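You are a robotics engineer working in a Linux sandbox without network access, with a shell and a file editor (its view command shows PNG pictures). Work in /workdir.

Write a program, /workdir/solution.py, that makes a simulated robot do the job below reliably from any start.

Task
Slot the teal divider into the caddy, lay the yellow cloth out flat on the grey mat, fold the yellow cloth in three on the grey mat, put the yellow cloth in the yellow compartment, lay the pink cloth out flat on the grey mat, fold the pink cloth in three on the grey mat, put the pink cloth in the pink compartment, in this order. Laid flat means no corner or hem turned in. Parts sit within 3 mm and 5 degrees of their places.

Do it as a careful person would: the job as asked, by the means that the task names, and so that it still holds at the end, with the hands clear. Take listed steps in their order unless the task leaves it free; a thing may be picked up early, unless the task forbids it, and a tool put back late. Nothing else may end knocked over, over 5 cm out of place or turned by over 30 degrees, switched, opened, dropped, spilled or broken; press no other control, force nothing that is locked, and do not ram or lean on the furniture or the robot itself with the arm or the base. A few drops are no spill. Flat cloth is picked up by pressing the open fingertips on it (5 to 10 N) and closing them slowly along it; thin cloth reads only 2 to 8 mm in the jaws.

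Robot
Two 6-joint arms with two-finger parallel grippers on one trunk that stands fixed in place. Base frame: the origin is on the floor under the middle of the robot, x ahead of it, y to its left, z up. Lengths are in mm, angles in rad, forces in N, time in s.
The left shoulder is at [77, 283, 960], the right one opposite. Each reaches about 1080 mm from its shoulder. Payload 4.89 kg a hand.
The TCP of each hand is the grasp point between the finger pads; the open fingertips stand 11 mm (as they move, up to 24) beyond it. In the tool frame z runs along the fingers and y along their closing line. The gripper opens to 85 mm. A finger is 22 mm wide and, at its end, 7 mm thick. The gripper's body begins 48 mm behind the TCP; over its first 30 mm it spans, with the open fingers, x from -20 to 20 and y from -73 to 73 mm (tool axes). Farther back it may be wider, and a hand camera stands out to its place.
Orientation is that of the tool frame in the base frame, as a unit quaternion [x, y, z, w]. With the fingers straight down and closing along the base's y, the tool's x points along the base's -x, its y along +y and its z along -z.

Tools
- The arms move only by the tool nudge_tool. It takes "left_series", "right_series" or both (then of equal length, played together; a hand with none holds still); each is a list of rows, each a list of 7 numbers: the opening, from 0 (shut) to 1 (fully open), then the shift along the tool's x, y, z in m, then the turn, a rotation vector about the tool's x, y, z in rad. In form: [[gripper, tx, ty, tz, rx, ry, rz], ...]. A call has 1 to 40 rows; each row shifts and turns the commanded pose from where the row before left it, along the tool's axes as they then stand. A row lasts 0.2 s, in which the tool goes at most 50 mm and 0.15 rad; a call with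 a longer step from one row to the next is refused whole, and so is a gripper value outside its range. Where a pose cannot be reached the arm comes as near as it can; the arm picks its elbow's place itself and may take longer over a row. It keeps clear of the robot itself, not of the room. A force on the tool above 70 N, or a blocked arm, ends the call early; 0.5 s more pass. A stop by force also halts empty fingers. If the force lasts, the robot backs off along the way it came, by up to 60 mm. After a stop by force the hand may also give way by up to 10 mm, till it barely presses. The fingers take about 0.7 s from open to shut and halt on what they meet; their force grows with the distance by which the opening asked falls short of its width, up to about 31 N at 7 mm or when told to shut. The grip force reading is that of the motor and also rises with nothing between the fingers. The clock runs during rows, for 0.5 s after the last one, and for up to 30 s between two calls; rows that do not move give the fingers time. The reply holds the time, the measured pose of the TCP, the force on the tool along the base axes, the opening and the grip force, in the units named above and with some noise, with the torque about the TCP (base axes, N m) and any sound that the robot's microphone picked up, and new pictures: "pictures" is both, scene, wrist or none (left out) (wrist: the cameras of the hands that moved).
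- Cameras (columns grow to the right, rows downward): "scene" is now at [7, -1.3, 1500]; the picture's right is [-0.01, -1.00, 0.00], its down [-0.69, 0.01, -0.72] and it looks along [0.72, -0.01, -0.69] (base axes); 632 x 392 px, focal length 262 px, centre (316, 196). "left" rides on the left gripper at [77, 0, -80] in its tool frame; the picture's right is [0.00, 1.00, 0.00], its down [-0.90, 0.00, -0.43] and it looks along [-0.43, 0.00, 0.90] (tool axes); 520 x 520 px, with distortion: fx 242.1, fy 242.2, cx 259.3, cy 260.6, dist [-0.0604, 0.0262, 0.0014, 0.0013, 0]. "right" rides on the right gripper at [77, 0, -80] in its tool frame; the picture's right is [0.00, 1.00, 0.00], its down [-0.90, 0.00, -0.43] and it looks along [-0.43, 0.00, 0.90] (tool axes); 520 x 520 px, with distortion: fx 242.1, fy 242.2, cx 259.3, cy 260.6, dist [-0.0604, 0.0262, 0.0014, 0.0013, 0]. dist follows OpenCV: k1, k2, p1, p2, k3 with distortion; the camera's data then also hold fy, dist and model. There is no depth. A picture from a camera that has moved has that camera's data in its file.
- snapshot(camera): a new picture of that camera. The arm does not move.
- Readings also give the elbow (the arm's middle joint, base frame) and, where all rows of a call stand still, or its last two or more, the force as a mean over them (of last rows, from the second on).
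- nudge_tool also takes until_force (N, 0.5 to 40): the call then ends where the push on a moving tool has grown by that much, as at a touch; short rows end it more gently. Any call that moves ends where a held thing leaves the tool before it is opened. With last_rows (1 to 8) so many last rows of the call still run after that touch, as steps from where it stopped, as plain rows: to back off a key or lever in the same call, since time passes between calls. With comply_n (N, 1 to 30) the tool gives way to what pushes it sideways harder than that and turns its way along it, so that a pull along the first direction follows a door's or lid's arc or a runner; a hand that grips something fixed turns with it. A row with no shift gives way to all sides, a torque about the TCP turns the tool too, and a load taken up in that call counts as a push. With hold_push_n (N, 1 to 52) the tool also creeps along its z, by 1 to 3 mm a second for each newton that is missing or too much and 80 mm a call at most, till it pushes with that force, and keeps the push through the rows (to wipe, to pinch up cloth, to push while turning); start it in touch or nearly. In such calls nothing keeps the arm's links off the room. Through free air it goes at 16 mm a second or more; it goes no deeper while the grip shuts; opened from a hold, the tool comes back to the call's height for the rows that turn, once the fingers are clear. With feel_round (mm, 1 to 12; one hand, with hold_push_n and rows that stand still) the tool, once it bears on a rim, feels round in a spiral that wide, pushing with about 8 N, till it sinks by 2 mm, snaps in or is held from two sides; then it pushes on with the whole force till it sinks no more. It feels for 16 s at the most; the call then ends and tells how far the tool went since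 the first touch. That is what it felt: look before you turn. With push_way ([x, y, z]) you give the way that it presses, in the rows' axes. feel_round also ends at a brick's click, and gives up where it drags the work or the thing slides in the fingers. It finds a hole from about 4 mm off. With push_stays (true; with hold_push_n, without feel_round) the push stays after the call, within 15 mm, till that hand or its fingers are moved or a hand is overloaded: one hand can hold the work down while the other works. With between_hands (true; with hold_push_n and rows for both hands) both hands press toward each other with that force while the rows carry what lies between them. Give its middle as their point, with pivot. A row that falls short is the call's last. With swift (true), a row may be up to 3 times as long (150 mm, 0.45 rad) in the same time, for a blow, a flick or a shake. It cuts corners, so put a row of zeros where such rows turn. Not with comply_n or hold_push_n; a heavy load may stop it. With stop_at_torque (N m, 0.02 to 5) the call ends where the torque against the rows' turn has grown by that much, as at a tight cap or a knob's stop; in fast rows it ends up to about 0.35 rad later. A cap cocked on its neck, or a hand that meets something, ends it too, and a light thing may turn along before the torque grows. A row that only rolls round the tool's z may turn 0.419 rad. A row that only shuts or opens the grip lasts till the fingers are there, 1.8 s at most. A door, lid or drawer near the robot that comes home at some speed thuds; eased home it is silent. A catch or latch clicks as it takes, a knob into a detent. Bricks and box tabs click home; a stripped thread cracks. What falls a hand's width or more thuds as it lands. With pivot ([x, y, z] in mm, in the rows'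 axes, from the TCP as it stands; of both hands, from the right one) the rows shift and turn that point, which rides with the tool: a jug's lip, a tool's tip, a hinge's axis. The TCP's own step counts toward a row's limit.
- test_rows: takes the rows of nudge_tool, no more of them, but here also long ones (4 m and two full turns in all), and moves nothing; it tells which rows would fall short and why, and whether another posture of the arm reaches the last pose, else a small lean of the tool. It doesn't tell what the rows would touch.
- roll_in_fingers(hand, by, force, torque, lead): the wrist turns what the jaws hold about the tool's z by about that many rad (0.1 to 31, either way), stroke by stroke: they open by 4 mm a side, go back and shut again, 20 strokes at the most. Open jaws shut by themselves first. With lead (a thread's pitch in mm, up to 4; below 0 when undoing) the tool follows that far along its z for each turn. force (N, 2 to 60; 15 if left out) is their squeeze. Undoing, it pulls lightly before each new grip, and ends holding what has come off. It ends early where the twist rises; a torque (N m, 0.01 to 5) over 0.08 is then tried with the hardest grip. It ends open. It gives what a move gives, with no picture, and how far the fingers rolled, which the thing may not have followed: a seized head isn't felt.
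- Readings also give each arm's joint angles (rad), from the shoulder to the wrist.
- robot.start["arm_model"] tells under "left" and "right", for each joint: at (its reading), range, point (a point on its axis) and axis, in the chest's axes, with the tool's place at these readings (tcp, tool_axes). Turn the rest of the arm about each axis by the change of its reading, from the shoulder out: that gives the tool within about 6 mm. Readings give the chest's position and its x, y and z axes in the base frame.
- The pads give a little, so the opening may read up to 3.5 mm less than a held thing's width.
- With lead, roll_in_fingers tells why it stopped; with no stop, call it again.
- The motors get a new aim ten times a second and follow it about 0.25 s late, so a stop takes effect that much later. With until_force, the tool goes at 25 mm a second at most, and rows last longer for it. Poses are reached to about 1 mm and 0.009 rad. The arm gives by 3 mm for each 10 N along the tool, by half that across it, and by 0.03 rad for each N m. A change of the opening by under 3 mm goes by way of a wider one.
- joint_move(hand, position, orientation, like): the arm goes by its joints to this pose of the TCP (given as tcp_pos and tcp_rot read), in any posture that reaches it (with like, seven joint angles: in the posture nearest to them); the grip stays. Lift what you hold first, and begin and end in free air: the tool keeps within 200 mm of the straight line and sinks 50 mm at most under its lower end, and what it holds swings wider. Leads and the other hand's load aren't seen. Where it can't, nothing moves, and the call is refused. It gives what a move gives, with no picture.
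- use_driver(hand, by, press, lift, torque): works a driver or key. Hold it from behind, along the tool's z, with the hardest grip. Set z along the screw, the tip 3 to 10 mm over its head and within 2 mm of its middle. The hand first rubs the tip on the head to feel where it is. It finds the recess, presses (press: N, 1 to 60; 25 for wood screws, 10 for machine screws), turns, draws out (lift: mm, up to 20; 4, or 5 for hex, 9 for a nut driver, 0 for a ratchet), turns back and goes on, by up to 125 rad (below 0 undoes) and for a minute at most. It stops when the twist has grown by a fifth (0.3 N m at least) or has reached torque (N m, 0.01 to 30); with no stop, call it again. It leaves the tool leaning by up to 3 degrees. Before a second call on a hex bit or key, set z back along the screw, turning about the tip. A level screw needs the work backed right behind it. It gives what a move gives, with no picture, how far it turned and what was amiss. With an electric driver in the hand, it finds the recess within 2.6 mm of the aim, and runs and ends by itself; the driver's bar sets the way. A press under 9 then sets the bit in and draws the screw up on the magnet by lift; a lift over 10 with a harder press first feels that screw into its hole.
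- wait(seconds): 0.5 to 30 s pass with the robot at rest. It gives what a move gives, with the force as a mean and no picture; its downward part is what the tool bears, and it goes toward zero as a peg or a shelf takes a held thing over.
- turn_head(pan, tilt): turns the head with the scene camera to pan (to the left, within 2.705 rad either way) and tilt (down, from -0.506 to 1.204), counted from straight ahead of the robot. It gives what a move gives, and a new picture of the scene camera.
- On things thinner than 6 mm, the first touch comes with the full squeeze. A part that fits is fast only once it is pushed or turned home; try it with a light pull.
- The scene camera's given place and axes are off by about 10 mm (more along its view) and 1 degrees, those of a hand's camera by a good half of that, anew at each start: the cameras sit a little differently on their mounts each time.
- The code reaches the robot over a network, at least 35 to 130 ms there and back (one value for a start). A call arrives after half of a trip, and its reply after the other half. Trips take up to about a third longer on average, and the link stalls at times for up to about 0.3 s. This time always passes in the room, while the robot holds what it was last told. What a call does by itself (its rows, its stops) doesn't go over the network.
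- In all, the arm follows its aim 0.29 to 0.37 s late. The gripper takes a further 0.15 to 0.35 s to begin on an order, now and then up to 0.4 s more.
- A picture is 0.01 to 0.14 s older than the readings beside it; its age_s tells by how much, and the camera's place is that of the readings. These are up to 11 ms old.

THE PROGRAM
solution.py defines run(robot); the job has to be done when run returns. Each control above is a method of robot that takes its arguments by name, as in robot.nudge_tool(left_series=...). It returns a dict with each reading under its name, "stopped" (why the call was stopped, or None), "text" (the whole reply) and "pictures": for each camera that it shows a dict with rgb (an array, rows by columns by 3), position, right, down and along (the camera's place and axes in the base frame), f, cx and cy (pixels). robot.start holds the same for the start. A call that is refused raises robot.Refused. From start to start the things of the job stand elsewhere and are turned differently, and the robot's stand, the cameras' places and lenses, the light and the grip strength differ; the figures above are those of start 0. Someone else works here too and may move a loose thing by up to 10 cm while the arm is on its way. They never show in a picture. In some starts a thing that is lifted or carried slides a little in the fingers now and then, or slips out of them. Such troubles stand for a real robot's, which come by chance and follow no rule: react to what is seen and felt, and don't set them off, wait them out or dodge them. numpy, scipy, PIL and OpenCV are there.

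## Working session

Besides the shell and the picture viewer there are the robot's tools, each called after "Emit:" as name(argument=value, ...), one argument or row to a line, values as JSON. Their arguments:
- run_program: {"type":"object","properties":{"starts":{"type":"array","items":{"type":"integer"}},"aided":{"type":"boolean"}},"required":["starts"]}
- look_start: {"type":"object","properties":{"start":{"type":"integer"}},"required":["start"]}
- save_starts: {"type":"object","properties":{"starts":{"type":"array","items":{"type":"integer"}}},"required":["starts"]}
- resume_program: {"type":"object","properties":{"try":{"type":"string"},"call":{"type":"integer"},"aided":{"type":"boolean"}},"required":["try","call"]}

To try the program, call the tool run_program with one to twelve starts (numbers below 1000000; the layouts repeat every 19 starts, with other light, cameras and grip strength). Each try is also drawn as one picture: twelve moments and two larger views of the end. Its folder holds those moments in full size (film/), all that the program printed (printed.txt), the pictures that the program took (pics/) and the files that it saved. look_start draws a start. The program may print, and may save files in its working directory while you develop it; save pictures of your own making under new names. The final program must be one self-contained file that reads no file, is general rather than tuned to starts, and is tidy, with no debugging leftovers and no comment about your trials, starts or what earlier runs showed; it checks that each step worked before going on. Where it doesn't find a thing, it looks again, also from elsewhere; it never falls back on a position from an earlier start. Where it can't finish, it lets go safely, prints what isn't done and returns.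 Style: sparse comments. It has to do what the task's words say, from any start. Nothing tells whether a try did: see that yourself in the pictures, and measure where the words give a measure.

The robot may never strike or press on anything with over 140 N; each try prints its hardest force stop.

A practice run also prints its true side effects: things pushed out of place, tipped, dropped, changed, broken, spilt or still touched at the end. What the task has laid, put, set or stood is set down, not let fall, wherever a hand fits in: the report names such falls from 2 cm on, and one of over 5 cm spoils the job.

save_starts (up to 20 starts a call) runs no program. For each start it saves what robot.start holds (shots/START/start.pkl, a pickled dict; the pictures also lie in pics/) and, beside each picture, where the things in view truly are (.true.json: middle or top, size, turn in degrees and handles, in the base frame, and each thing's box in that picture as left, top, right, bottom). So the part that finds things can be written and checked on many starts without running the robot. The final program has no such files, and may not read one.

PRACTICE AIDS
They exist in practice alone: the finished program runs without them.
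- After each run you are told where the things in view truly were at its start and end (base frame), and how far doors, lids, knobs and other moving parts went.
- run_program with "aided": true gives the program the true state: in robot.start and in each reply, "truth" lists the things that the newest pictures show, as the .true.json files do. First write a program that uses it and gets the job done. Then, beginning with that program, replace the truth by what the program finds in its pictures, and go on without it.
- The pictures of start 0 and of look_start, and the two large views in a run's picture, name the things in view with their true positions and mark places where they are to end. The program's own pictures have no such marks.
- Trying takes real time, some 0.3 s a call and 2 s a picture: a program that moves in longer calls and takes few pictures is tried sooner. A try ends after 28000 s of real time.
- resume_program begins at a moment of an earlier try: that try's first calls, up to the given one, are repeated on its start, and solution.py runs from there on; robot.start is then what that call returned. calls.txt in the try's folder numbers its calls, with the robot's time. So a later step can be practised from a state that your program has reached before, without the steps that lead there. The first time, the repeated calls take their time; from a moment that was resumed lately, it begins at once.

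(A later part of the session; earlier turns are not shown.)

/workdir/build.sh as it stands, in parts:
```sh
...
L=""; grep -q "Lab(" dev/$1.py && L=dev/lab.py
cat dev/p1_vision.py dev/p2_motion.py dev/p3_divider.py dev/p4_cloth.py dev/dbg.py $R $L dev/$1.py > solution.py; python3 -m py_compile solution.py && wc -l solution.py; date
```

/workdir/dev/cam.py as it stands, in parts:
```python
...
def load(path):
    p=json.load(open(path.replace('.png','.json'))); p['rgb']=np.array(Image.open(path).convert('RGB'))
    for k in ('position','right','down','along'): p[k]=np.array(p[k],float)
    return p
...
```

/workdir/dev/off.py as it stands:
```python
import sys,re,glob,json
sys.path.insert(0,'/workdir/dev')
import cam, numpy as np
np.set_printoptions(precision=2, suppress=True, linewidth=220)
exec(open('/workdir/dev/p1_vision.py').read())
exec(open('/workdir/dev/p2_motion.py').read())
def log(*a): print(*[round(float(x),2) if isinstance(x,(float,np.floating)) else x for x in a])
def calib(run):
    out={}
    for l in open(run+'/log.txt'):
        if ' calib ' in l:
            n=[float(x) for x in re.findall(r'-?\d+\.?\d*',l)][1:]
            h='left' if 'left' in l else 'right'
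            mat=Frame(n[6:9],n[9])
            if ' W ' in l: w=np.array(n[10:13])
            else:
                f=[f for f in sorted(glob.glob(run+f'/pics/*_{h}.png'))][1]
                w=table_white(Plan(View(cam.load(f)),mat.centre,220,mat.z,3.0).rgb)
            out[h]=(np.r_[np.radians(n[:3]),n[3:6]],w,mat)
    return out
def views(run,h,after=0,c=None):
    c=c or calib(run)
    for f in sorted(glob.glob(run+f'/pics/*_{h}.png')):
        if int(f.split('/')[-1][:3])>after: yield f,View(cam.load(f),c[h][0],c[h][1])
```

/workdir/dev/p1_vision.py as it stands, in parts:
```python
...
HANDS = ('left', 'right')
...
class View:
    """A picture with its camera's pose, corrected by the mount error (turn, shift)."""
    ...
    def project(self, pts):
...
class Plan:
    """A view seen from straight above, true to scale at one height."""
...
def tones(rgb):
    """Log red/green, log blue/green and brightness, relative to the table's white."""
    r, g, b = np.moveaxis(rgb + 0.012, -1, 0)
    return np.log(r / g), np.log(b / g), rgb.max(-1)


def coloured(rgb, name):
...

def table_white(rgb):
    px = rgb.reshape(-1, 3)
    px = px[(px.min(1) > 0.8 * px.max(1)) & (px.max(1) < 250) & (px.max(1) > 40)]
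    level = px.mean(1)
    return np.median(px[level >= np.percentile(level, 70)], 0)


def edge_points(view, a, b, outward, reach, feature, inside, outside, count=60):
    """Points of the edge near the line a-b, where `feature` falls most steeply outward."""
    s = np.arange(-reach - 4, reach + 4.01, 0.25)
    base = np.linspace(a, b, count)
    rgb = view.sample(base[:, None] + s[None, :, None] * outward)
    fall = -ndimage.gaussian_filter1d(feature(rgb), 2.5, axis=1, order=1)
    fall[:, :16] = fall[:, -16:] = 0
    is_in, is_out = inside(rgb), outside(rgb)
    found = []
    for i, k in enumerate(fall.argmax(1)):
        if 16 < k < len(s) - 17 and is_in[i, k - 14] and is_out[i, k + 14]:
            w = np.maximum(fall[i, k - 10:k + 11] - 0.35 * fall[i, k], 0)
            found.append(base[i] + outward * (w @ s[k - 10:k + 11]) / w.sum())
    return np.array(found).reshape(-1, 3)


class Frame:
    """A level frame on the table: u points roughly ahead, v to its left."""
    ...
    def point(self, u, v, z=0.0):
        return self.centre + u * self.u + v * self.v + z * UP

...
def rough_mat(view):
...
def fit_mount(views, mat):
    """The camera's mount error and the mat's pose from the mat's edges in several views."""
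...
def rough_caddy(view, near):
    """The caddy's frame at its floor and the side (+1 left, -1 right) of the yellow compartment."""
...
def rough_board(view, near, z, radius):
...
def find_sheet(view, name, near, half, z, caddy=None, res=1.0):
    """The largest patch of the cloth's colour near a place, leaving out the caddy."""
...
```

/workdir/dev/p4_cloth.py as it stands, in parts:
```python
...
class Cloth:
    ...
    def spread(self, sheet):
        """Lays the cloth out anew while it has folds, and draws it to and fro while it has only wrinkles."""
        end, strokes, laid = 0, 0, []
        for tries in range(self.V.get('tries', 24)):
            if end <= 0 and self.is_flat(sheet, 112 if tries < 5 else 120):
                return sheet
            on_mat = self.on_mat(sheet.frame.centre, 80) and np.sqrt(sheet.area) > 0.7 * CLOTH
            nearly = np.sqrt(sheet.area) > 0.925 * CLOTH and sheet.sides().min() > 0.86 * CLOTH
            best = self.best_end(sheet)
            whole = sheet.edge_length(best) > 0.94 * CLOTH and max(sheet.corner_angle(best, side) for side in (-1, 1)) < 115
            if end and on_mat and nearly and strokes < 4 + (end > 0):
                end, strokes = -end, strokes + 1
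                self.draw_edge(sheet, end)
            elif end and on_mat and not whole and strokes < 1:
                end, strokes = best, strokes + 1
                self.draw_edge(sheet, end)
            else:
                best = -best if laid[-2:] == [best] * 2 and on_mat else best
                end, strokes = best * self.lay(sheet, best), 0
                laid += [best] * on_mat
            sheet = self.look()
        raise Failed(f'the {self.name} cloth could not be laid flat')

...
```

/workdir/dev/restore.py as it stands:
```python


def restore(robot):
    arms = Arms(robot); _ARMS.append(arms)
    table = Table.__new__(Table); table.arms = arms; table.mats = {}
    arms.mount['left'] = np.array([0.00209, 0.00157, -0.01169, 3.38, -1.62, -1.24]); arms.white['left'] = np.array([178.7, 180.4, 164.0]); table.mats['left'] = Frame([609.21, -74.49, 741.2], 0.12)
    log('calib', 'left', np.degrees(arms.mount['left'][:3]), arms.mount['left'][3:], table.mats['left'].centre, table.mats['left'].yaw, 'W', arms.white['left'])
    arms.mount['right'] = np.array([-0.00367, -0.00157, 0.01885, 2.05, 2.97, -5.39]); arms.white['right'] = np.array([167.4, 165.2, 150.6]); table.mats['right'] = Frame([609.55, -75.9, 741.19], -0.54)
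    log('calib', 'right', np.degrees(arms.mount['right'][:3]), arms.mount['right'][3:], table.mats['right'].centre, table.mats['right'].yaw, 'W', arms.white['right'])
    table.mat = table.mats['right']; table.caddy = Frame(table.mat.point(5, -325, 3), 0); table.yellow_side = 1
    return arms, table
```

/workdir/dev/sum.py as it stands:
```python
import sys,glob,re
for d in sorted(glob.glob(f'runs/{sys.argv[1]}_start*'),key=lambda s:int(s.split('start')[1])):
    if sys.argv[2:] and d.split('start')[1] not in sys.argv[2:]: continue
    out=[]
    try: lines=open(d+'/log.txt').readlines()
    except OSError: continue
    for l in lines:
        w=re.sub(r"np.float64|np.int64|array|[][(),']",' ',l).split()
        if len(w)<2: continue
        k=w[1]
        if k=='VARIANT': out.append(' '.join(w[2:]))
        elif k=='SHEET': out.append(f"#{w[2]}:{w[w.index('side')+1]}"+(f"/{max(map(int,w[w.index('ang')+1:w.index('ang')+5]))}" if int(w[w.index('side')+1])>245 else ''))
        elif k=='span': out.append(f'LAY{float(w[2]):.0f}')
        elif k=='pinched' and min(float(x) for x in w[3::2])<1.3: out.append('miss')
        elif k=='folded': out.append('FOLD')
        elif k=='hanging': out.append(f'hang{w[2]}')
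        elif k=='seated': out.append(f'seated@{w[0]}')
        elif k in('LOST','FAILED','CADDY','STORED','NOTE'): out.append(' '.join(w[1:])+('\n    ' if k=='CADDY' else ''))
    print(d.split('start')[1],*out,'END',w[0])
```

```bash
cd /workdir; python3 - <<'E'
def sub(s,a,b):
    assert s.count(a)==1,(s.count(a),a)
    return s.replace(a,b)
p='dev/p1_vision.py'; s=open(p).read()
a=s.index("def table_white"); b=s.index("def edge_points")
s=s[:a]+'''def table_white(rgb):
    """The table's colour: the commonest hue among the bright places."""
    px = rgb.reshape(-1, 3)
    px = px[px.min(1) >= np.percentile(px.min(1), 70)]
    hues = np.stack(tones(px)[:2], -1)
    counts, edges = np.histogramdd(hues, [np.arange(-1.5, 1.5, 0.02)] * 2)
    peak = np.unravel_index(ndimage.gaussian_filter(counts, 1.5).argmax(), counts.shape)
    weights = (abs(hues - edges[0][list(peak)] - 0.01) < 0.2).all(1)
    px = px[weights] if weights.any() else px
    level = px.mean(1)
    return np.maximum(np.median(px[level >= np.percentile(level, 50)], 0), 1.0)


'''.replace('weights','alike')+s[b:]
open(p,'w').write(s)
p='dev/p4_cloth.py'; s=open(p).read()
s=sub(s,"laid += [best] * on_mat","laid += [best] if on_mat else []")
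open(p,'w').write(s)
E
cat > dev/t_col.py <<'E'
exec(open('/workdir/dev/off.py').read())
import glob,os,pickle
from collections import defaultdict
def log(*a): pass
stats=defaultdict(list); W=[]; bad=[]
for d in sorted(glob.glob('shots/*')):
    st=pickle.load(open(d+'/start.pkl','rb'))
    T={}
    for c in ('scene','left','right'):
        for t in json.load(open(d+f'/pics/000_{c}.true.json'))['things']: T[t['name']]=t
    mat=Frame(T['grey mat']['top'],0)
    for c in ('scene','left','right'):
        v=View(st['pictures'][c])
        w=table_white(Plan(v,mat.centre,260 if c=='scene' else 220,mat.z,3.0).rgb) if c=='scene' else table_white(Plan(v,(750,0),np.array([450,600]),740,3.).rgb)
        W.append((d,c,*np.log(w[[0,2]]/w[1]),w.max()))
        if c=='scene':
            m=rough_mat(v)
            if m is None or np.linalg.norm(m.centre-mat.centre)>50: bad.append((d,'mat',m and m.centre-mat.centre))
        v=View(st['pictures'][c],white=w)
        if c=='scene':
            cad=rough_caddy(v,mat.centre)
            if cad is None: bad.append((d,'caddy'))
            if rough_board(v,mat.centre,767,520) is None: bad.append((d,'board'))
            for n in ('yellow','pink'):
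                s=find_sheet(v,n,mat.centre,np.array([420,650]),752,Frame(mat.point(5,-325,3),0),2.5)
                if s is None or np.linalg.norm(s.frame.centre-T[n+' cloth']['centre'])>70: bad.append((d,n))
        for n,key in (('yellow cloth','centre'),('pink cloth','centre'),('grey mat','top'),('yellow compartment','top'),('pink compartment','top'),('caddy divider','centre')):
            if n not in T: continue
            pl=Plan(v,T[n][key],25 if 'div' not in n else 14,T[n][key][2],2.)
            px=pl.rgb.reshape(-1,3); uv=v.project(T[n][key])
            if not(10<uv[0]<v.rgb.shape[1]-10 and 10<uv[1]<(280 if c!='scene' else 380)): continue
            r,b,l=tones(px)
            if np.median(l)<0.15: continue
            name={'grey':'mat','caddy':'teal'}.get(n.split()[0],n.split()[0])
            stats[n,c!='scene'].append((np.median(r),np.median(b),np.median(l),coloured(px,name).mean()))
A=np.array([w[2:] for w in W]); print('white',np.percentile(A,[0,2,10,50,90,98,100],axis=0).T)
print([(w[0][6:],w[1],round(w[2],2),round(w[3],2),int(w[4])) for w in W if abs(w[2])>0.25 or abs(w[3])>0.25 or w[4]>245 or w[4]<110])
for k,v in sorted(stats.items()): print(k,len(v),np.percentile(np.array(v),[0,5,50,95,100],axis=0).T.round(2).tolist())
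print(bad)
E
python3 dev/t_col.py
```

```text
white [[ -0.11  -0.07  -0.04  -0.     0.03   0.09   0.4 ]
 [ -0.3   -0.13  -0.1   -0.04   0.     0.03   0.04]
 [129.73 139.91 150.18 168.02 201.88 216.66 239.76]]
[('61', 'scene', np.float32(0.4), np.float32(-0.3), 224)]
('caddy divider', False) 99 [[-0.63, -0.6, -0.5, 0.06, 0.13], [-0.23, -0.18, 0.04, 0.07, 0.08], [0.35, 0.38, 0.44, 0.72, 0.95], [0.0, 0.12, 0.71, 1.0, 1.0]]
('grey mat', False) 99 [[-0.12, -0.11, -0.1, -0.1, -0.06], [-0.01, 0.01, 0.02, 0.03, 0.03], [0.46, 0.47, 0.5, 0.54, 0.55], [1.0, 1.0, 1.0, 1.0, 1.0]]
('grey mat', True) 141 [[-0.12, -0.11, -0.1, -0.1, -0.09], [0.01, 0.01, 0.02, 0.03, 0.03], [0.45, 0.48, 0.52, 0.55, 0.57], [0.81, 1.0, 1.0, 1.0, 1.0]]
('pink cloth', False) 99 [[0.25, 0.46, 0.47, 0.5, 0.54], [0.15, 0.26, 0.27, 0.29, 0.3], [0.2, 0.57, 0.69, 0.76, 0.79], [0.47, 0.97, 1.0, 1.0, 1.0]]
('pink cloth', True) 13 [[0.45, 0.46, 0.48, 0.5, 0.5], [0.26, 0.26, 0.27, 0.29, 0.29], [0.53, 0.55, 0.6, 0.65, 0.68], [1.0, 1.0, 1.0, 1.0, 1.0]]
('pink compartment', False) 99 [[0.38, 0.39, 0.42, 0.44, 0.46], [0.22, 0.23, 0.24, 0.26, 0.26], [0.81, 0.9, 1.02, 1.13, 1.15], [0.76, 1.0, 1.0, 1.0, 1.0]]
('pink compartment', True) 68 [[0.39, 0.4, 0.42, 0.44, 0.44], [0.23, 0.24, 0.25, 0.26, 0.26], [0.85, 0.89, 0.99, 1.1, 1.14], [1.0, 1.0, 1.0, 1.0, 1.0]]
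('yellow cloth', False) 99 [[0.13, 0.13, 0.14, 0.16, 0.16], [-0.9, -0.86, -0.8, -0.77, -0.76], [0.62, 0.65, 0.74, 0.87, 0.92], [0.9, 1.0, 1.0, 1.0, 1.0]]
('yellow cloth', True) 82 [[0.13, 0.14, 0.15, 0.16, 0.17], [-0.89, -0.87, -0.82, -0.78, -0.78], [0.57, 0.61, 0.7, 0.81, 0.9], [1.0, 1.0, 1.0, 1.0, 1.0]]
('yellow compartment', False) 99 [[0.12, 0.13, 0.13, 0.14, 0.15], [-0.97, -0.91, -0.86, -0.83, -0.82], [0.81, 0.91, 1.04, 1.14, 1.16], [0.83, 1.0, 1.0, 1.0, 1.0]]
('yellow compartment', True) 69 [[0.12, 0.12, 0.13, 0.14, 0.14], [-0.93, -0.9, -0.86, -0.82, -0.82], [0.85, 0.89, 1.02, 1.13, 1.15], [0.88, 1.0, 1.0, 1.0, 1.0]]
[('shots/211', 'pink'), ('shots/216', 'board'), ('shots/226', 'board'), ('shots/254', 'board'), ('shots/270', 'board'), ('shots/5', 'board')]
```

```bash
cd /workdir; cat > /tmp/t.py <<'E'
exec(open('/workdir/dev/off.py').read())
import glob
run='runs/023_start62'
fs=sorted(glob.glob(run+'/pics/*_left.png'))[1:]
mat=rough_mat(View(cam.load(run+'/pics/003_scene.png')))
for k in range(3):
    pics=[cam.load(f) for f in fs[4*k:4*k+4]]
    m=rough_mat(View(pics[0])); w=table_white(Plan(View(pics[0]),m.centre,220,m.z,3.0).rgb)
    fit=fit_mount([View(p,white=w) for p in pics],m); print(m.centre,w,fit and (fit[0],fit[1].centre))
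# the same on all earlier runs
for run in sorted(glob.glob('runs/02[23]_start*')):
  for h in HANDS:
    fs=sorted(glob.glob(run+f'/pics/*_{h}.png'))[1:5]
    if len(fs)<4: continue
    pics=[cam.load(f) for f in fs]
    m=rough_mat(View(pics[0]))
    if m is None: print(run,h,'no rough'); continue
    w=table_white(Plan(View(pics[0]),m.centre,220,m.z,3.0).rgb)
    fit=fit_mount([View(p,white=w) for p in pics],m)
    try: c=calib(run)[h]; print(run[5:],h[0],(w/c[1]).round(2), fit and (fit[1].centre-c[2].centre).round(1),end=' | ')
    except Exception as e: pass
E
python3 /tmp/t.py | cut -c1-2600; python3 dev/sum.py 023 | cut -c1-700
```

```text
[657.  18. 740.] [166.7  149.58 132.07] (array([-0.01,  0.01,  0.  ,  4.53,  2.11, -6.59]), array([660.82,  24.8 , 740.93]))
[657.  18. 740.] [159.31 142.84 126.02] (array([-0.01,  0.01,  0.  ,  4.06,  1.27, -5.46]), array([660.82,  24.53, 740.31]))
[657.  18. 740.] [169.05 151.66 133.94] (array([-0.01,  0.01, -0.  ,  4.41,  1.21, -4.98]), array([660.39,  24.55, 741.01]))
022_start12 l [1. 1. 1.] [ 0.  0. -0.] | 022_start12 r [1. 1. 1.] [-0.  0.  0.] | 022_start40 l [1. 1. 1.] [ 0.  0. -0.] | 022_start40 r [1. 1. 1.] [-0.   0.   0.1] | 022_start44 l [1. 1. 1.] [0. 0. 0.] | 022_start44 r [1. 1. 1.] [ 0. -0.  0.] | 022_start55 l [1. 1. 1.] [0. 0. 0.] | 022_start55 r [1. 1. 1.] [ 0. -0.  0.] | 022_start60 l [1. 1. 1.] [-0.  0.  0.] | 022_start60 r [1. 1. 1.] [-0. -0.  0.] | 022_start65 l [1. 1. 1.] [-0.  0.  0.] | 022_start65 r [1. 1. 1.] [-0. -0.  0.] | 022_start66 l [1. 1. 1.] [-0. -0. -0.] | 022_start66 r [1. 1. 1.] [-0.  0.  0.] | 022_start67 l [1. 1. 1.] [ 0. -0.  0.] | 022_start67 r [1. 1. 1.] [-0.  0.  0.] | 022_start68 l [1. 1. 1.] [ 0. -0. -0.] | 022_start68 r [1. 1. 1.] [ 0. -0.  0.] | 022_start72 l [1. 1. 1.] [-0. -0.  0.]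 | 022_start72 r [1. 1. 1.] [-0.  0.  0.] | 022_start75 l [1. 1. 1.] [ 0. -0.  0.] | 022_start75 r [1. 1. 1.] [ 0.   0.  -0.1] | 022_start77 l [1. 1. 1.] [ 0.  0. -0.] | 022_start77 r [1. 1. 1.] [0. 0. 0.] | 023_start57 l [1. 1. 1.] [ 0. -0. -0.] | 023_start57 r [1. 1. 1.] [-0. -0. -0.] | 023_start58 l [1. 1. 1.] [ 0. -0. -0.] | 023_start58 r [1. 1. 1.] [-0. -0. -0.] | 023_start59 l [1. 1. 1.] [0. 0. 0.] | 023_start59 r [1. 1. 1.] [ 0.  0. -0.] | 023_start63 l [1. 1. 1.] [-0. -0.  0.] | 023_start63 r [1. 1. 1.] [-0.  0. -0.] | 023_start64 l [1. 1. 1.] [-0. -0.  0.] | 023_start64 r [1. 1. 1.] [-0.  0. -0.] | 023_start69 l [1. 1. 1.] [ 0. -0. -0.] | 023_start69 r [1. 1. 1.] [ 0. -0.  0.] | 023_start70 l [1. 1. 1.] [ 0. -0. -0.] | 023_start70 r [1. 1. 1.] [-0.  0. -0.] | 023_start71 l [1. 1. 1.] [ 0.  -0.1 -0.1] | 023_start71 r [1. 1. 1.] [ 0.  0. -0.] | 023_start73 l [1. 1. 1.] [-0. -0.  0.] | 023_start73 r [1. 1. 1.] [ 0. -0.  0.] | 023_start74 l [1. 1. 1.] [0. 0. 0.] | 023_start74 r [1. 1. 1.] [ 0. -0.  0.] | 
57 0 { sweep : 10} seated@108.4 #1:172 miss LAY172 #2:238 LAY230 END 191.8
58 1 { sweep : 7} seated@105.0 #1:171 LAY186 #2:251/129 #3:254/120 #4:256/106 #5:256/113 #6:256/112 #7:255/115 miss FOLD #8:154 hang192 #10:184 LAY230 END 340.6
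59 2 { sweep : 10} seated@107.2 #1:172 miss LAY174 #2:243 LAY231 END 187.7
61 4 { smooth : 30 sweep : 10} END 0.0
62 5 { sweep : 10 last : 28} END 0.0
63 6 { sweep : 13 last : 28} seated@109.2 #1:172 LAY186 #2:245 LAY230 END 181.1
64 7 { sweep : 7} seated@105.0 #1:171 LAY174 #2:251/144 #3:255/111 FOLD #4:149 hang112 CADDY 128 -28 122 41 -141 28 -125 -51 25.0
     CADDY 120 -60 112 49 -145 15 -128 -55 27.0
     #8:173 #9:199 LAY198 #10:240 miss LAY231 END 397.4
69 12 { smooth : 30} seated@101.7 #1:172 LAY182 #2:251/142 miss LAY227 END 181.6
70 13 { smooth : 22 last : 28} seated@103.9 #1:172 LAY182 #2:248/116 #3:256/119 #4:256/111 #5:256/115 #6:256/115 #7:256/118 miss FOLD #8:154 hang112 CADDY 137 34 -115 43 -119 -35 135 -38 33.0
     #11:174 LAY196 #12:243 #13:255/102 #14:256/98 miss FOLD #15:150 hang80 #17:148 hang208 #19:188 LAY256 #20:195 miss LAY226 #21:250/119 #22:256/108 #23:256/107 FOLD #24:154 hang92 CADDY 127 26 -138 30 -129 -38 118 -45 24.0
     END 754.7
71 14 { sweep : 10} seated@101.8 #1:171 LAY177 #2:251/132 #3:254/115 #4:255/107 #5:256/119 #6:257/102 #7:256/107 miss FOLD #8:152 hang96 CADDY 125 -44 129 30 -130 44 -123 -44 24.0
     CADDY 136 1 -130 44 -120 -50 128 -60 29.0
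     #12:174 LAY216 #13:252/116 #14:255/115 #15:256/115 #16:257/111 #17:256/110 miss FOLD #18:153 hang208 #20:188 LAY161 #21:246/106 #22:251/119 #23:256/107 #24:256/102 miss FOLD #25:154 hang80 CADDY 116 -49 126 36 -135 33 -126 -47 27.0
     CADDY 123 12 -135 34 -128 -51 123 -59 37.0
     END 748.5
73 16 { smooth : 36 last : 42} LOST right 0.2 END 69.3
74 17 { sweep : 7 last : 28} seated@104.5 #1:172 LAY163 #2:243 #3:251/110 #4:253/102 #5:255/102 miss FOLD #6:149 hang92 CADDY 129 21 -134 27 -132 -37 123 -58 24.0
     CADDY 121 -67 124 13 -134 19 -126 -65 31.0
     #10:174 #11:201 LAY197 #12:237 LAY234 END 430.1
```

```bash
cd /workdir; python3 - <<'E'
import glob,cv2,numpy as np
fs=sorted(glob.glob('runs/023_start*/top*_caddy.png')); print(len(fs))
ims=[]
for f in fs[:16]:
    im=cv2.imread(f)[85:435,165:355].copy(); cv2.putText(im,f[14:16]+':'+f[20:22],(3,14),0,0.5,(0,0,255),1); ims.append(im)
while len(ims)%6: ims.append(ims[0]*0)
cv2.imwrite('v/a.png',np.vstack([np.hstack(ims[i:i+6]) for i in range(0,len(ims),6)]))
E
grep -hE "lowered|upright|stopped: .*force" runs/023_start7[014]/log.txt | grep -A1 -E "lowered|upright" | cut -c1-150
```

```text
10
 308.9   lowered True False [ -0.06 -25.     0.  ] [[-19.0, 110.0, 12], [-17.0, -114.0, 11]]
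 317.3   upright [0. 0. 0.]
 354.4    stopped: stopped in row 5 (right hand): the force on the tool changed by as much as was asked; the commanded pose now lies on the row's line
--
 730.1   lowered True False [ -0.55 -24.99   0.  ] [[-21.0, 112.0, 10], [-23.0, -110.0, 9]]
 738.2   upright [ 10.01 -17.31   0.  ]
  95.8    stopped: stopped in row 9 (right hand): the force on the tool changed by as much as was asked; the commanded pose now lies on the row's line
--
 303.3   lowered True False [  0.48 -25.     0.  ] [[-11.0, 109.0, 13], [-12.0, -110.0, 10]]
 310.2   upright [ 4.63 -6.52  0.  ]
 381.2    stopped: stopped in row 13 (left hand): the force on the tool changed by as much as was asked; the commanded pose now lies on the row's line
--
 697.5   lowered True True [  9.7  -40.39   0.  ] [[-15.0, 109.0, 28], [-17.0, -109.0, 10]]
 704.1   upright [ 20.73 -34.21   0.  ]
  98.8    stopped: stopped in row 9 (right hand): the force on the tool changed by as much as was asked; the commanded pose now lies on the row's line
--
 276.1   lowered True True [  0.11 -25.     0.  ] [[-17.0, 110.0, 11], [-17.0, -111.0, 9]]
 283.1   upright [0. 0. 0.]
 394.0    stopped: stopped in row 12 (left hand): the force on the tool changed by as much as was asked; the commanded pose now lies on the row's line
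```

View /workdir/v/a.png

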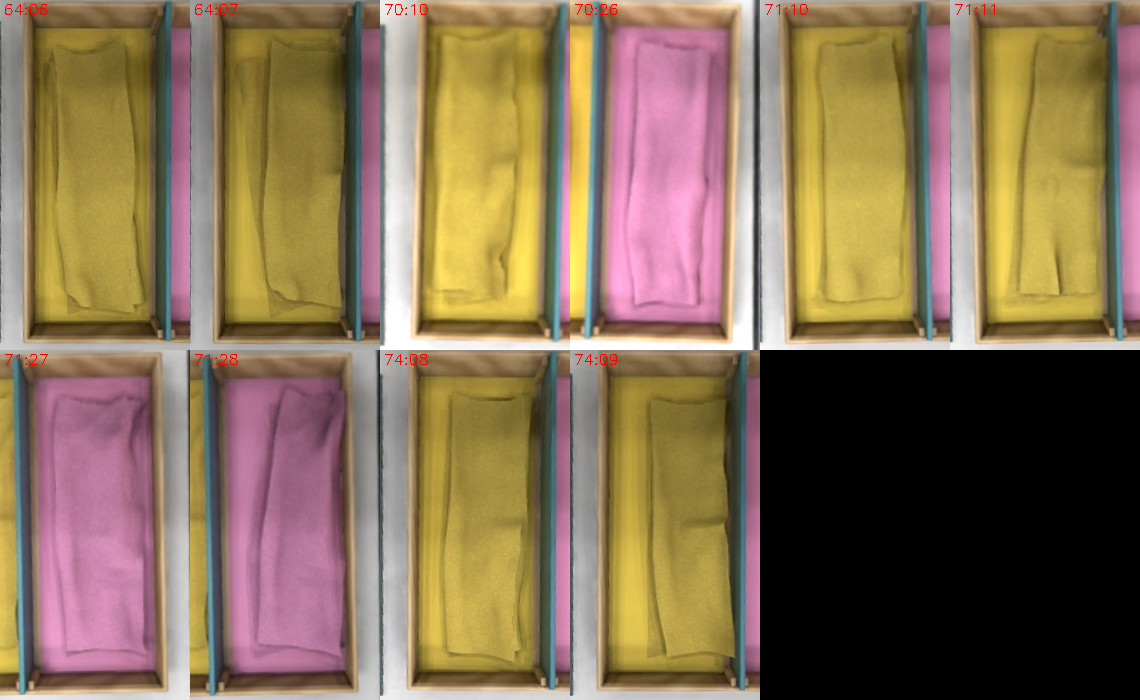

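```bash
cd /workdir && cat build.sh && wc -l dev/*.py && cat dev/p1_vision.py
```

```text
#!/bin/bash
cd /workdir; R=""; if [ -n "$2" ]; then python3 dev/resume.py $2; R=dev/restore.py; fi
L=""; grep -q "Lab(" dev/$1.py && L=dev/lab.py
cat dev/p1_vision.py dev/p2_motion.py dev/p3_divider.py dev/p4_cloth.py dev/dbg.py $R $L dev/$1.py > solution.py; python3 -m py_compile solution.py && wc -l solution.py; date
    89 dev/base.py
    31 dev/cam.py
    34 dev/caps.py
    10 dev/crop.py
    87 dev/dbg.py
    16 dev/e1.py
    34 dev/e10.py
    46 dev/e11.py
    14 dev/e12.py
    27 dev/e13.py
    28 dev/e14.py
    16 dev/e15.py
    17 dev/e16.py
    13 dev/e17.py
    18 dev/e18.py
    29 dev/e2.py
    16 dev/e3.py
    27 dev/e4.py
    21 dev/e5.py
    12 dev/e6.py
     9 dev/e7.py
     9 dev/e8.py
    36 dev/e9.py
    15 dev/kinds.py
   143 dev/lab.py
    54 dev/mock.py
    13 dev/mont.py
    24 dev/off.py
   164 dev/old_p4.py
   393 dev/p1_vision.py
   190 dev/p2_motion.py
   290 dev/p3_021.py
   313 dev/p3_divider.py
   317 dev/p4_020.py
   419 dev/p4_021.py
   448 dev/p4_cloth.py
    12 dev/resheet.py
    11 dev/restore.py
    18 dev/resume.py
    19 dev/sheets.py
    19 dev/sum.py
    13 dev/t2.py
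    15 dev/t3.py
    16 dev/t4.py
    22 dev/t_board.py
    39 dev/t_col.py
    16 dev/tops.py
  3622 total
"""Slots the divider into the caddy, then lays out, folds and stores the two cloths."""
import cv2
import numpy as np
from scipy import ndimage
from scipy.optimize import least_squares
from scipy.spatial.transform import Rotation as Rot

HANDS = ('left', 'right')
UP = np.array([0.0, 0.0, 1.0])
TABLE_GUESS = 740.0
MAT_SIDE = 328.0
CLOTH = 260.0
BOARD = np.array([298.0, 5.0, 45.0])
CORNERS = ((-1, -1), (-1, 1), (1, 1), (1, -1))


class Failed(Exception):
    pass


class Slipped(Exception):
    pass


def unit(v):
    return np.asarray(v, float) / np.linalg.norm(v)


def heading(deg):
    return np.array([np.cos(np.radians(deg)), np.sin(np.radians(deg)), 0.0])


def bearing(v):
    return float(np.degrees(np.arctan2(v[1], v[0])))


def wrap(deg, period=360.0):
    return (deg + period / 2) % period - period / 2


def at(p, z):
    return np.array([p[0], p[1], z], float)


def left_of(v):
    return np.array([-v[1], v[0], 0.0])


# ---------------------------------------------------------------- pictures

class View:
    """A picture with its camera's pose, corrected by the mount error (turn, shift)."""

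    def __init__(self, pic, mount=(0,) * 6, white=(1, 1, 1)):
        self.rgb = np.asarray(pic['rgb'], np.float32) / np.asarray(white, np.float32)
        self.given = Rot.from_matrix(np.array([pic['right'], pic['down'], pic['along']], float).T)
        self.given_pos = np.array(pic['position'], float)
        self.K = np.array([[pic['f'], 0, pic['cx']], [0, pic.get('fy', pic['f']), pic['cy']], [0, 0, 1.0]])
        self.dist = np.array(pic['dist'], float) if pic.get('dist') is not None else np.zeros(5)
        self.remount(mount)

    def remount(self, mount):
        mount = np.array(mount, float)
        self.R = (self.given * Rot.from_rotvec(mount[:3])).as_matrix()
        self.pos = self.given_pos + self.given.apply(mount[3:])

    def project(self, pts):
        c = (np.asarray(pts, float) - self.pos) @ self.R
        z = np.maximum(c[..., 2], 1e-3)
        x, y = np.clip(c[..., 0] / z, -3, 3), np.clip(c[..., 1] / z, -3, 3)
        k1, k2, p1, p2, k3 = self.dist
        r2 = x * x + y * y
        s = 1 + r2 * (k1 + r2 * (k2 + r2 * k3))
        u = x * s + 2 * p1 * x * y + p2 * (r2 + 2 * x * x)
        v = y * s + p1 * (r2 + 2 * y * y) + 2 * p2 * x * y
        return np.stack([self.K[0, 0] * u + self.K[0, 2], self.K[1, 1] * v + self.K[1, 2]], -1)

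    def rays(self, pts):
        return (np.asarray(pts, float) - self.pos) @ self.R

    def hit(self, rays, z):
        d = rays @ self.R.T
        return self.pos + d * ((z - self.pos[2]) / d[:, 2:])

    def sample(self, pts):
        uv = self.project(pts).astype(np.float32)
        return cv2.remap(self.rgb, uv[..., 0], uv[..., 1], cv2.INTER_LINEAR)


class Plan:
    """A view seen from straight above, true to scale at one height."""

    def __init__(self, view, centre, half, z, res=1.0):
        self.origin, self.res, self.z = np.asarray(centre[:2], float) - half, res, z
        n = (2 * np.broadcast_to(half, 2) / res).astype(int)
        self.grid = self.world(np.stack(np.meshgrid(np.arange(n[0]), np.arange(n[1])), -1))
        self.rgb = view.sample(self.grid)

    def world(self, px):
        xy = self.origin + np.asarray(px, float) * self.res
        return np.concatenate([xy, np.full(xy.shape[:-1] + (1,), self.z)], -1)

    def rectangle(self, mask):
        """Centre, long side, short side and bearing of the long side."""
        c, (a, b), deg = cv2.minAreaRect(cv2.findNonZero(mask.astype(np.uint8)))
        if a < b:
            a, b, deg = b, a, deg + 90
        return self.world(c), (a + 1) * self.res, (b + 1) * self.res, wrap(deg, 180)


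def tones(rgb):
    """Log red/green, log blue/green and brightness, relative to the table's white."""
    r, g, b = np.moveaxis(rgb + 0.012, -1, 0)
    return np.log(r / g), np.log(b / g), rgb.max(-1)


def coloured(rgb, name):
    red, blue, level = tones(rgb)
    if name == 'yellow':
        return (blue < -0.45) & (red < 0.1 - 0.18 * blue) & (red > -0.1) & (level > 0.12)
    if name == 'pink':
        return (red > 0.24) & (blue > 0.08) & (blue < red) & (level > 0.12)
    if name == 'teal':
        return (red < -0.3) & (abs(blue) < 0.21) & (level > 0.12)
    if name == 'mat':
        return (abs(red + 0.13) < 0.09) & (abs(blue - 0.02) < 0.08) & (level > 0.2) & (level < 0.68)
    raise ValueError(name)


def closed(mask, size):
    return cv2.morphologyEx(mask.astype(np.uint8), cv2.MORPH_CLOSE, np.ones(np.broadcast_to(size, 2), np.uint8)) > 0


def blobs(mask, min_area, opening=3):
    mask = cv2.morphologyEx(mask.astype(np.uint8), cv2.MORPH_OPEN, np.ones((opening, opening), np.uint8))
    n, labels, stats, _ = cv2.connectedComponentsWithStats(mask)
    order = sorted(range(1, n), key=lambda i: -stats[i, cv2.CC_STAT_AREA])
    return [labels == i for i in order if stats[i, cv2.CC_STAT_AREA] >= min_area]


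def table_white(rgb):
    """The table's colour: the commonest hue among the bright places."""
    px = rgb.reshape(-1, 3)
    px = px[px.min(1) >= np.percentile(px.min(1), 70)]
    hues = np.stack(tones(px)[:2], -1)
    counts, edges = np.histogramdd(hues, [np.arange(-1.5, 1.5, 0.02)] * 2)
    peak = np.unravel_index(ndimage.gaussian_filter(counts, 1.5).argmax(), counts.shape)
    alike = (abs(hues - edges[0][list(peak)] - 0.01) < 0.2).all(1)
    px = px[alike] if alike.any() else px
    level = px.mean(1)
    return np.maximum(np.median(px[level >= np.percentile(level, 50)], 0), 1.0)


def edge_points(view, a, b, outward, reach, feature, inside, outside, count=60):
    """Points of the edge near the line a-b, where `feature` falls most steeply outward."""
    s = np.arange(-reach - 4, reach + 4.01, 0.25)
    base = np.linspace(a, b, count)
    rgb = view.sample(base[:, None] + s[None, :, None] * outward)
    fall = -ndimage.gaussian_filter1d(feature(rgb), 2.5, axis=1, order=1)
    fall[:, :16] = fall[:, -16:] = 0
    is_in, is_out = inside(rgb), outside(rgb)
    found = []
    for i, k in enumerate(fall.argmax(1)):
        if 16 < k < len(s) - 17 and is_in[i, k - 14] and is_out[i, k + 14]:
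            w = np.maximum(fall[i, k - 10:k + 11] - 0.35 * fall[i, k], 0)
            found.append(base[i] + outward * (w @ s[k - 10:k + 11]) / w.sum())
    return np.array(found).reshape(-1, 3)


class Frame:
    """A level frame on the table: u points roughly ahead, v to its left."""

    def __init__(self, centre, yaw):
        self.centre, self.yaw = np.array(centre, float), float(yaw)
        self.u = heading(yaw)
        self.v = left_of(self.u)
        self.z = self.centre[2]

    def point(self, u, v, z=0.0):
        return self.centre + u * self.u + v * self.v + z * UP

    def local(self, p):
        d = np.asarray(p, float) - self.centre
        return np.stack([d @ self.u, d @ self.v], -1)


def rough_mat(view):
    plan = Plan(view, (750, 0), np.array([450, 600]), TABLE_GUESS, 3.0)
    rgb = cv2.blur(plan.rgb, (3, 3)) / table_white(plan.rgb)
    best = None
    for blob in blobs(coloured(rgb, 'mat'), 0.5 * (MAT_SIDE / 3) ** 2, 7):
        centre, long, short, yaw = plan.rectangle(blob)
        miss = abs(long - MAT_SIDE) + abs(short - MAT_SIDE)
        if miss < 80 and (best is None or miss < best[0]):
            best = miss, Frame(centre, wrap(yaw, 90))


def mat_edges(view, mat, reach):
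    def bare(rgb):
        red, blue, level = tones(rgb)
        return (level > 0.5) & (abs(red) < 0.12) & (abs(blue) < 0.12)

    edges = []
    for k in range(4):
        out = heading(mat.yaw + 90 * k)
        mid, run = mat.centre + out * MAT_SIDE / 2, left_of(out) * (MAT_SIDE / 2 - 20)
        edges.append(view.rays(edge_points(view, mid - run, mid + run, out, reach,
                                           lambda rgb: -rgb[..., 1], lambda rgb: coloured(rgb, 'mat'), bare)))
    return edges


def fit_mount(views, mat):
    """The camera's mount error and the mat's pose from the mat's edges in several views."""
    x = np.r_[np.zeros(6), mat.centre, mat.yaw, MAT_SIDE]
    start = x.copy()
    spread = np.r_[[0.02] * 3, [8.0] * 3, [50.0] * 4, 4.0]
    for reach in (30, 12, 5):
        edges = [mat_edges(v, Frame(x[6:9], x[9]), reach) for v in views]

        def misfit(x):
            r = [(x - start) / spread]
            for view, sides in zip(views, edges):
                view.remount(x[:6])
                for k, rays in enumerate(sides):
                    r.append(((view.hit(rays, x[8]) - x[6:9]) @ heading(x[9] + 90 * k) - x[10] / 2) / 0.4)
            return np.concatenate(r)

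        fit = least_squares(misfit, x, loss='soft_l1', x_scale=np.r_[[0.005] * 3, [1.0] * 6, 0.3, 1.0])
        x = fit.x
        r = misfit(x)[len(x):] * 0.4
    good = (len(r) > 100 * len(views) and np.median(abs(r)) < 0.6 and abs(x[10] - MAT_SIDE) < 5
            and all(sum(len(sides[k]) for sides in edges) > 50 for k in range(4)))
    return (x[:6], Frame(x[6:9], x[9])) if good else None


def rough_caddy(view, near):
    """The caddy's frame at its floor and the side (+1 left, -1 right) of the yellow compartment."""
    plan = Plan(view, near, np.array([400, 650]), near[2] + 3, 2.5)
    floors = {}
    for name in ('yellow', 'pink'):
        found = [plan.rectangle(b) for b in blobs(closed(coloured(plan.rgb, name), 13), 2000, 5)]
        floors[name] = [r for r in found if 200 < r[1] < 340 and 70 < r[2] < 145]
    for y in floors['yellow']:
        for p in floors['pink']:
            if 100 < np.linalg.norm(y[0] - p[0]) < 165 and abs(wrap(y[3] - p[3], 180)) < 12:
                frame = Frame((y[0] + p[0]) / 2, y[3] + wrap(p[3] - y[3], 180) / 2)
                return frame, np.sign((y[0] - p[0]) @ frame.v)
    return None


def floor_edges(view, caddy, name, side, reach):
    """Points of a compartment floor's inner edge, near end and far end."""
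    channel = 1 if name == 'yellow' else 2
    tests = (lambda rgb: rgb[..., channel], lambda rgb: coloured(rgb, name), lambda rgb: rgb.max(-1) > 0.1)
    inner = edge_points(view, caddy.point(-125, 7 * side), caddy.point(125, 7 * side), -side * caddy.v, reach, *tests)
    return [inner] + [edge_points(view, caddy.point(150 * end, 20 * side), caddy.point(150 * end, 100 * side),
                                  end * caddy.u, reach, *tests, 20) for end in (-1, 1)]


def fit_caddy(view, caddy, yellow_side, least_ends=1):
    """Refines the caddy's frame on the inner edges and the ends of its two coloured floors."""
    for reach in (10, 3):
        lines = [(pts, axis, sign) for name, side in (('yellow', yellow_side), ('pink', -yellow_side))
                 for pts, axis, sign in zip(floor_edges(view, caddy, name, side, reach), (1, 0, 0), (side, -1, 1))
                 if len(pts) >= 8]
        long_edges = sum(axis for _, axis, _ in lines)
        if long_edges < 2 or len(lines) - long_edges < least_ends:
            return None

        def misfit(x):
            frame = Frame(at(x, caddy.z), x[2])
            return np.concatenate([[0.3 * (x[3] - 149), 0.01 * caddy.local(frame.centre)[0]]]
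                                  + [frame.local(pts)[:, axis] * sign - x[3 + axis] for pts, axis, sign in lines])

        fit = least_squares(misfit, np.r_[caddy.centre[:2], caddy.yaw, 149, 8], loss='cauchy', f_scale=0.4)
        caddy = Frame(at(fit.x, caddy.z), fit.x[2])
    log('  fit_caddy', fit.x, np.median(abs(fit.fun)), [len(l[0]) for l in lines])
    return caddy if np.median(abs(fit.fun)) < 0.5 and abs(fit.x[3] - 149) < 6 and abs(fit.x[4] - 8.5) < 2 else None


def rough_board(view, near, z, radius):
    plan = Plan(view, near, radius, z, 1.5)
    for blob in blobs(closed(coloured(plan.rgb, 'teal'), 25), 300, 2):
        centre, long, short, yaw = plan.rectangle(blob)
        if 220 < long < 380 and short < 0.4 * long:
            return Frame(centre, yaw)
    return None


def board_ends(view, centre, along, up):
    """The ends of the board's middle line, taken to lie in the plane given by a point and two axes."""
    s, t = np.meshgrid(np.arange(-260.0, 260), np.arange(-70.0, 70))
    rgb = view.sample(centre + s[..., None] * along + t[..., None] * up)
    for blob in blobs(closed(coloured(rgb, 'teal'), (3, 81)), 6000, 7):
        (s0, t0), (long, short), deg = cv2.minAreaRect(np.c_[s[blob], t[blob]].astype(np.float32))
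        if long < short:
            long, short, deg = short, long, deg + 90
        if abs(long - BOARD[0]) < 30 and short < 85:
            break
    else:
        return None
    cos, sin, _ = heading(wrap(deg, 180))
    centre, along, up = centre + s0 * along + t0 * up, cos * along + sin * up, cos * up - sin * along
    colour = np.median(rgb[blob], 0)
    tests = (lambda px: -np.linalg.norm(px - colour, axis=-1), lambda px: px[..., 1] > 0.1, lambda px: tones(px)[0] > -0.35)
    ends, rims = [], []
    for sign in (-1, 1):
        end, rim = centre + sign * along * long / 2, centre + sign * up * short / 2
        ends.append((edge_points(view, end - 12 * up, end + 12 * up, sign * along, 8, *tests, 12) - centre) @ along)
        rims.append([(edge_points(view, rim + k * 100 * along, rim + k * 136 * along, sign * up, 10, *tests, 12) - centre) @ up
                     for k in (-1, 1)])
    if min(map(len, ends + rims[0] + rims[1])) < 4:
        return None
    s = np.array([np.median(e) for e in ends])
    t = np.array([(np.median(low) + np.median(high)) / 2 for low, high in zip(*rims)])
    t = t.mean() + (t[1] - t[0]) * s / 236
    return centre + s[:, None] * along + t[:, None] * up


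def standing_board(view, board):
    """Refines the frame of the upright board, seen from its side."""
    for _ in range(2):
        ends = board_ends(view, board.centre, board.u, UP)
        if ends is None:
            return None
        a, b = view.hit(view.rays(ends), board.z)
        board = Frame((a + b) / 2, bearing(b - a))
    log('  standing', board.centre, board.yaw, np.linalg.norm(b - a))
    return board if abs(np.linalg.norm(b - a) - BOARD[0]) < 12 else None


def board_top(view, caddy):
    """Heights of the slotted board's upper edge over the caddy's floor, near both ends."""
    tops = [edge_points(view, caddy.point(70 * end, 0, BOARD[2]), caddy.point(125 * end, 0, BOARD[2]), UP, 16,
                        lambda rgb: -tones(rgb)[0], lambda rgb: tones(rgb)[0] < -0.3, lambda rgb: tones(rgb)[0] > -0.3, 20)
            for end in (-1, 1)]
    return np.array([np.median(top[:, 2]) - caddy.z for top in tops]) if min(map(len, tops)) > 4 else None


class Sheet:
    """A cloth's outline seen from above, in the frame of its bounding rectangle."""

    def __init__(self, plan, mask):
        self.plan, self.mask = plan, ndimage.binary_fill_holes(mask)
        centre, long, short, yaw = plan.rectangle(self.mask)
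        self.frame = Frame(centre, wrap(yaw, 90))
        self.size = np.array([long, short] if abs(yaw) < 45 else [short, long])
        self.area = self.mask.sum() * plan.res ** 2
        contours, _ = cv2.findContours(self.mask.astype(np.uint8), cv2.RETR_EXTERNAL, cv2.CHAIN_APPROX_NONE)
        self.outline = plan.world(max(contours, key=len)[:, 0])

    def covers(self, pts):
        px = (np.asarray(pts)[..., :2] - self.plan.origin) / self.plan.res
        return ndimage.map_coordinates(self.mask.astype(np.float32), [px[..., 1], px[..., 0]], order=1)

    def corner(self, end, side):
        return self.outline[np.argmax(self.frame.local(self.outline) @ [end, side])]

    def squareness(self, end, side):
        """How well the outline at this corner matches a right angle: 1 for a true, flat corner."""
        s, t = np.meshgrid(np.arange(-12, 45.0), np.arange(-12, 45.0))
        inside, best = (s > -1) & (t > -1), 0
        for turn in range(-24, 25, 4):
            u = heading(self.frame.yaw + turn)
            seen = self.covers(self.corner(end, side) - s[..., None] * end * u - t[..., None] * side * left_of(u))
            best = max(best, 1 - abs(seen - inside).sum() / inside.sum())
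        return best

    def corner_angle(self, end, side):
        """The outline's angle close to the corner, in degrees; a turned-in corner is blunt."""
        ring = np.array([heading(deg) for deg in range(0, 360, 3)])
        return 360 * self.covers(self.corner(end, side) + 14 * ring).mean()

    def sides(self):
        corners = np.array([self.corner(*c) for c in CORNERS])
        return np.linalg.norm(corners - np.roll(corners, 1, 0), axis=1)

    def edge_length(self, end):
        return np.linalg.norm(self.corner(end, 1) - self.corner(end, -1))


def find_sheet(view, name, near, half, z, caddy=None, res=1.0):
    """The largest patch of the cloth's colour near a place, leaving out the caddy."""
    plan = Plan(view, near, half, z, res)
    mask = coloured(cv2.blur(plan.rgb, (2, 2)) if res > 1 else plan.rgb, name)
    if caddy is not None:
        mask &= ~(abs(caddy.local(plan.grid)) < [160, 135]).all(-1)
    for blob in blobs(closed(mask, 3), 60 ** 2 / res ** 2):
        sheet = Sheet(plan, blob)
        if sheet.size.max() < 1.5 * CLOTH:
            return sheet
    return None
```

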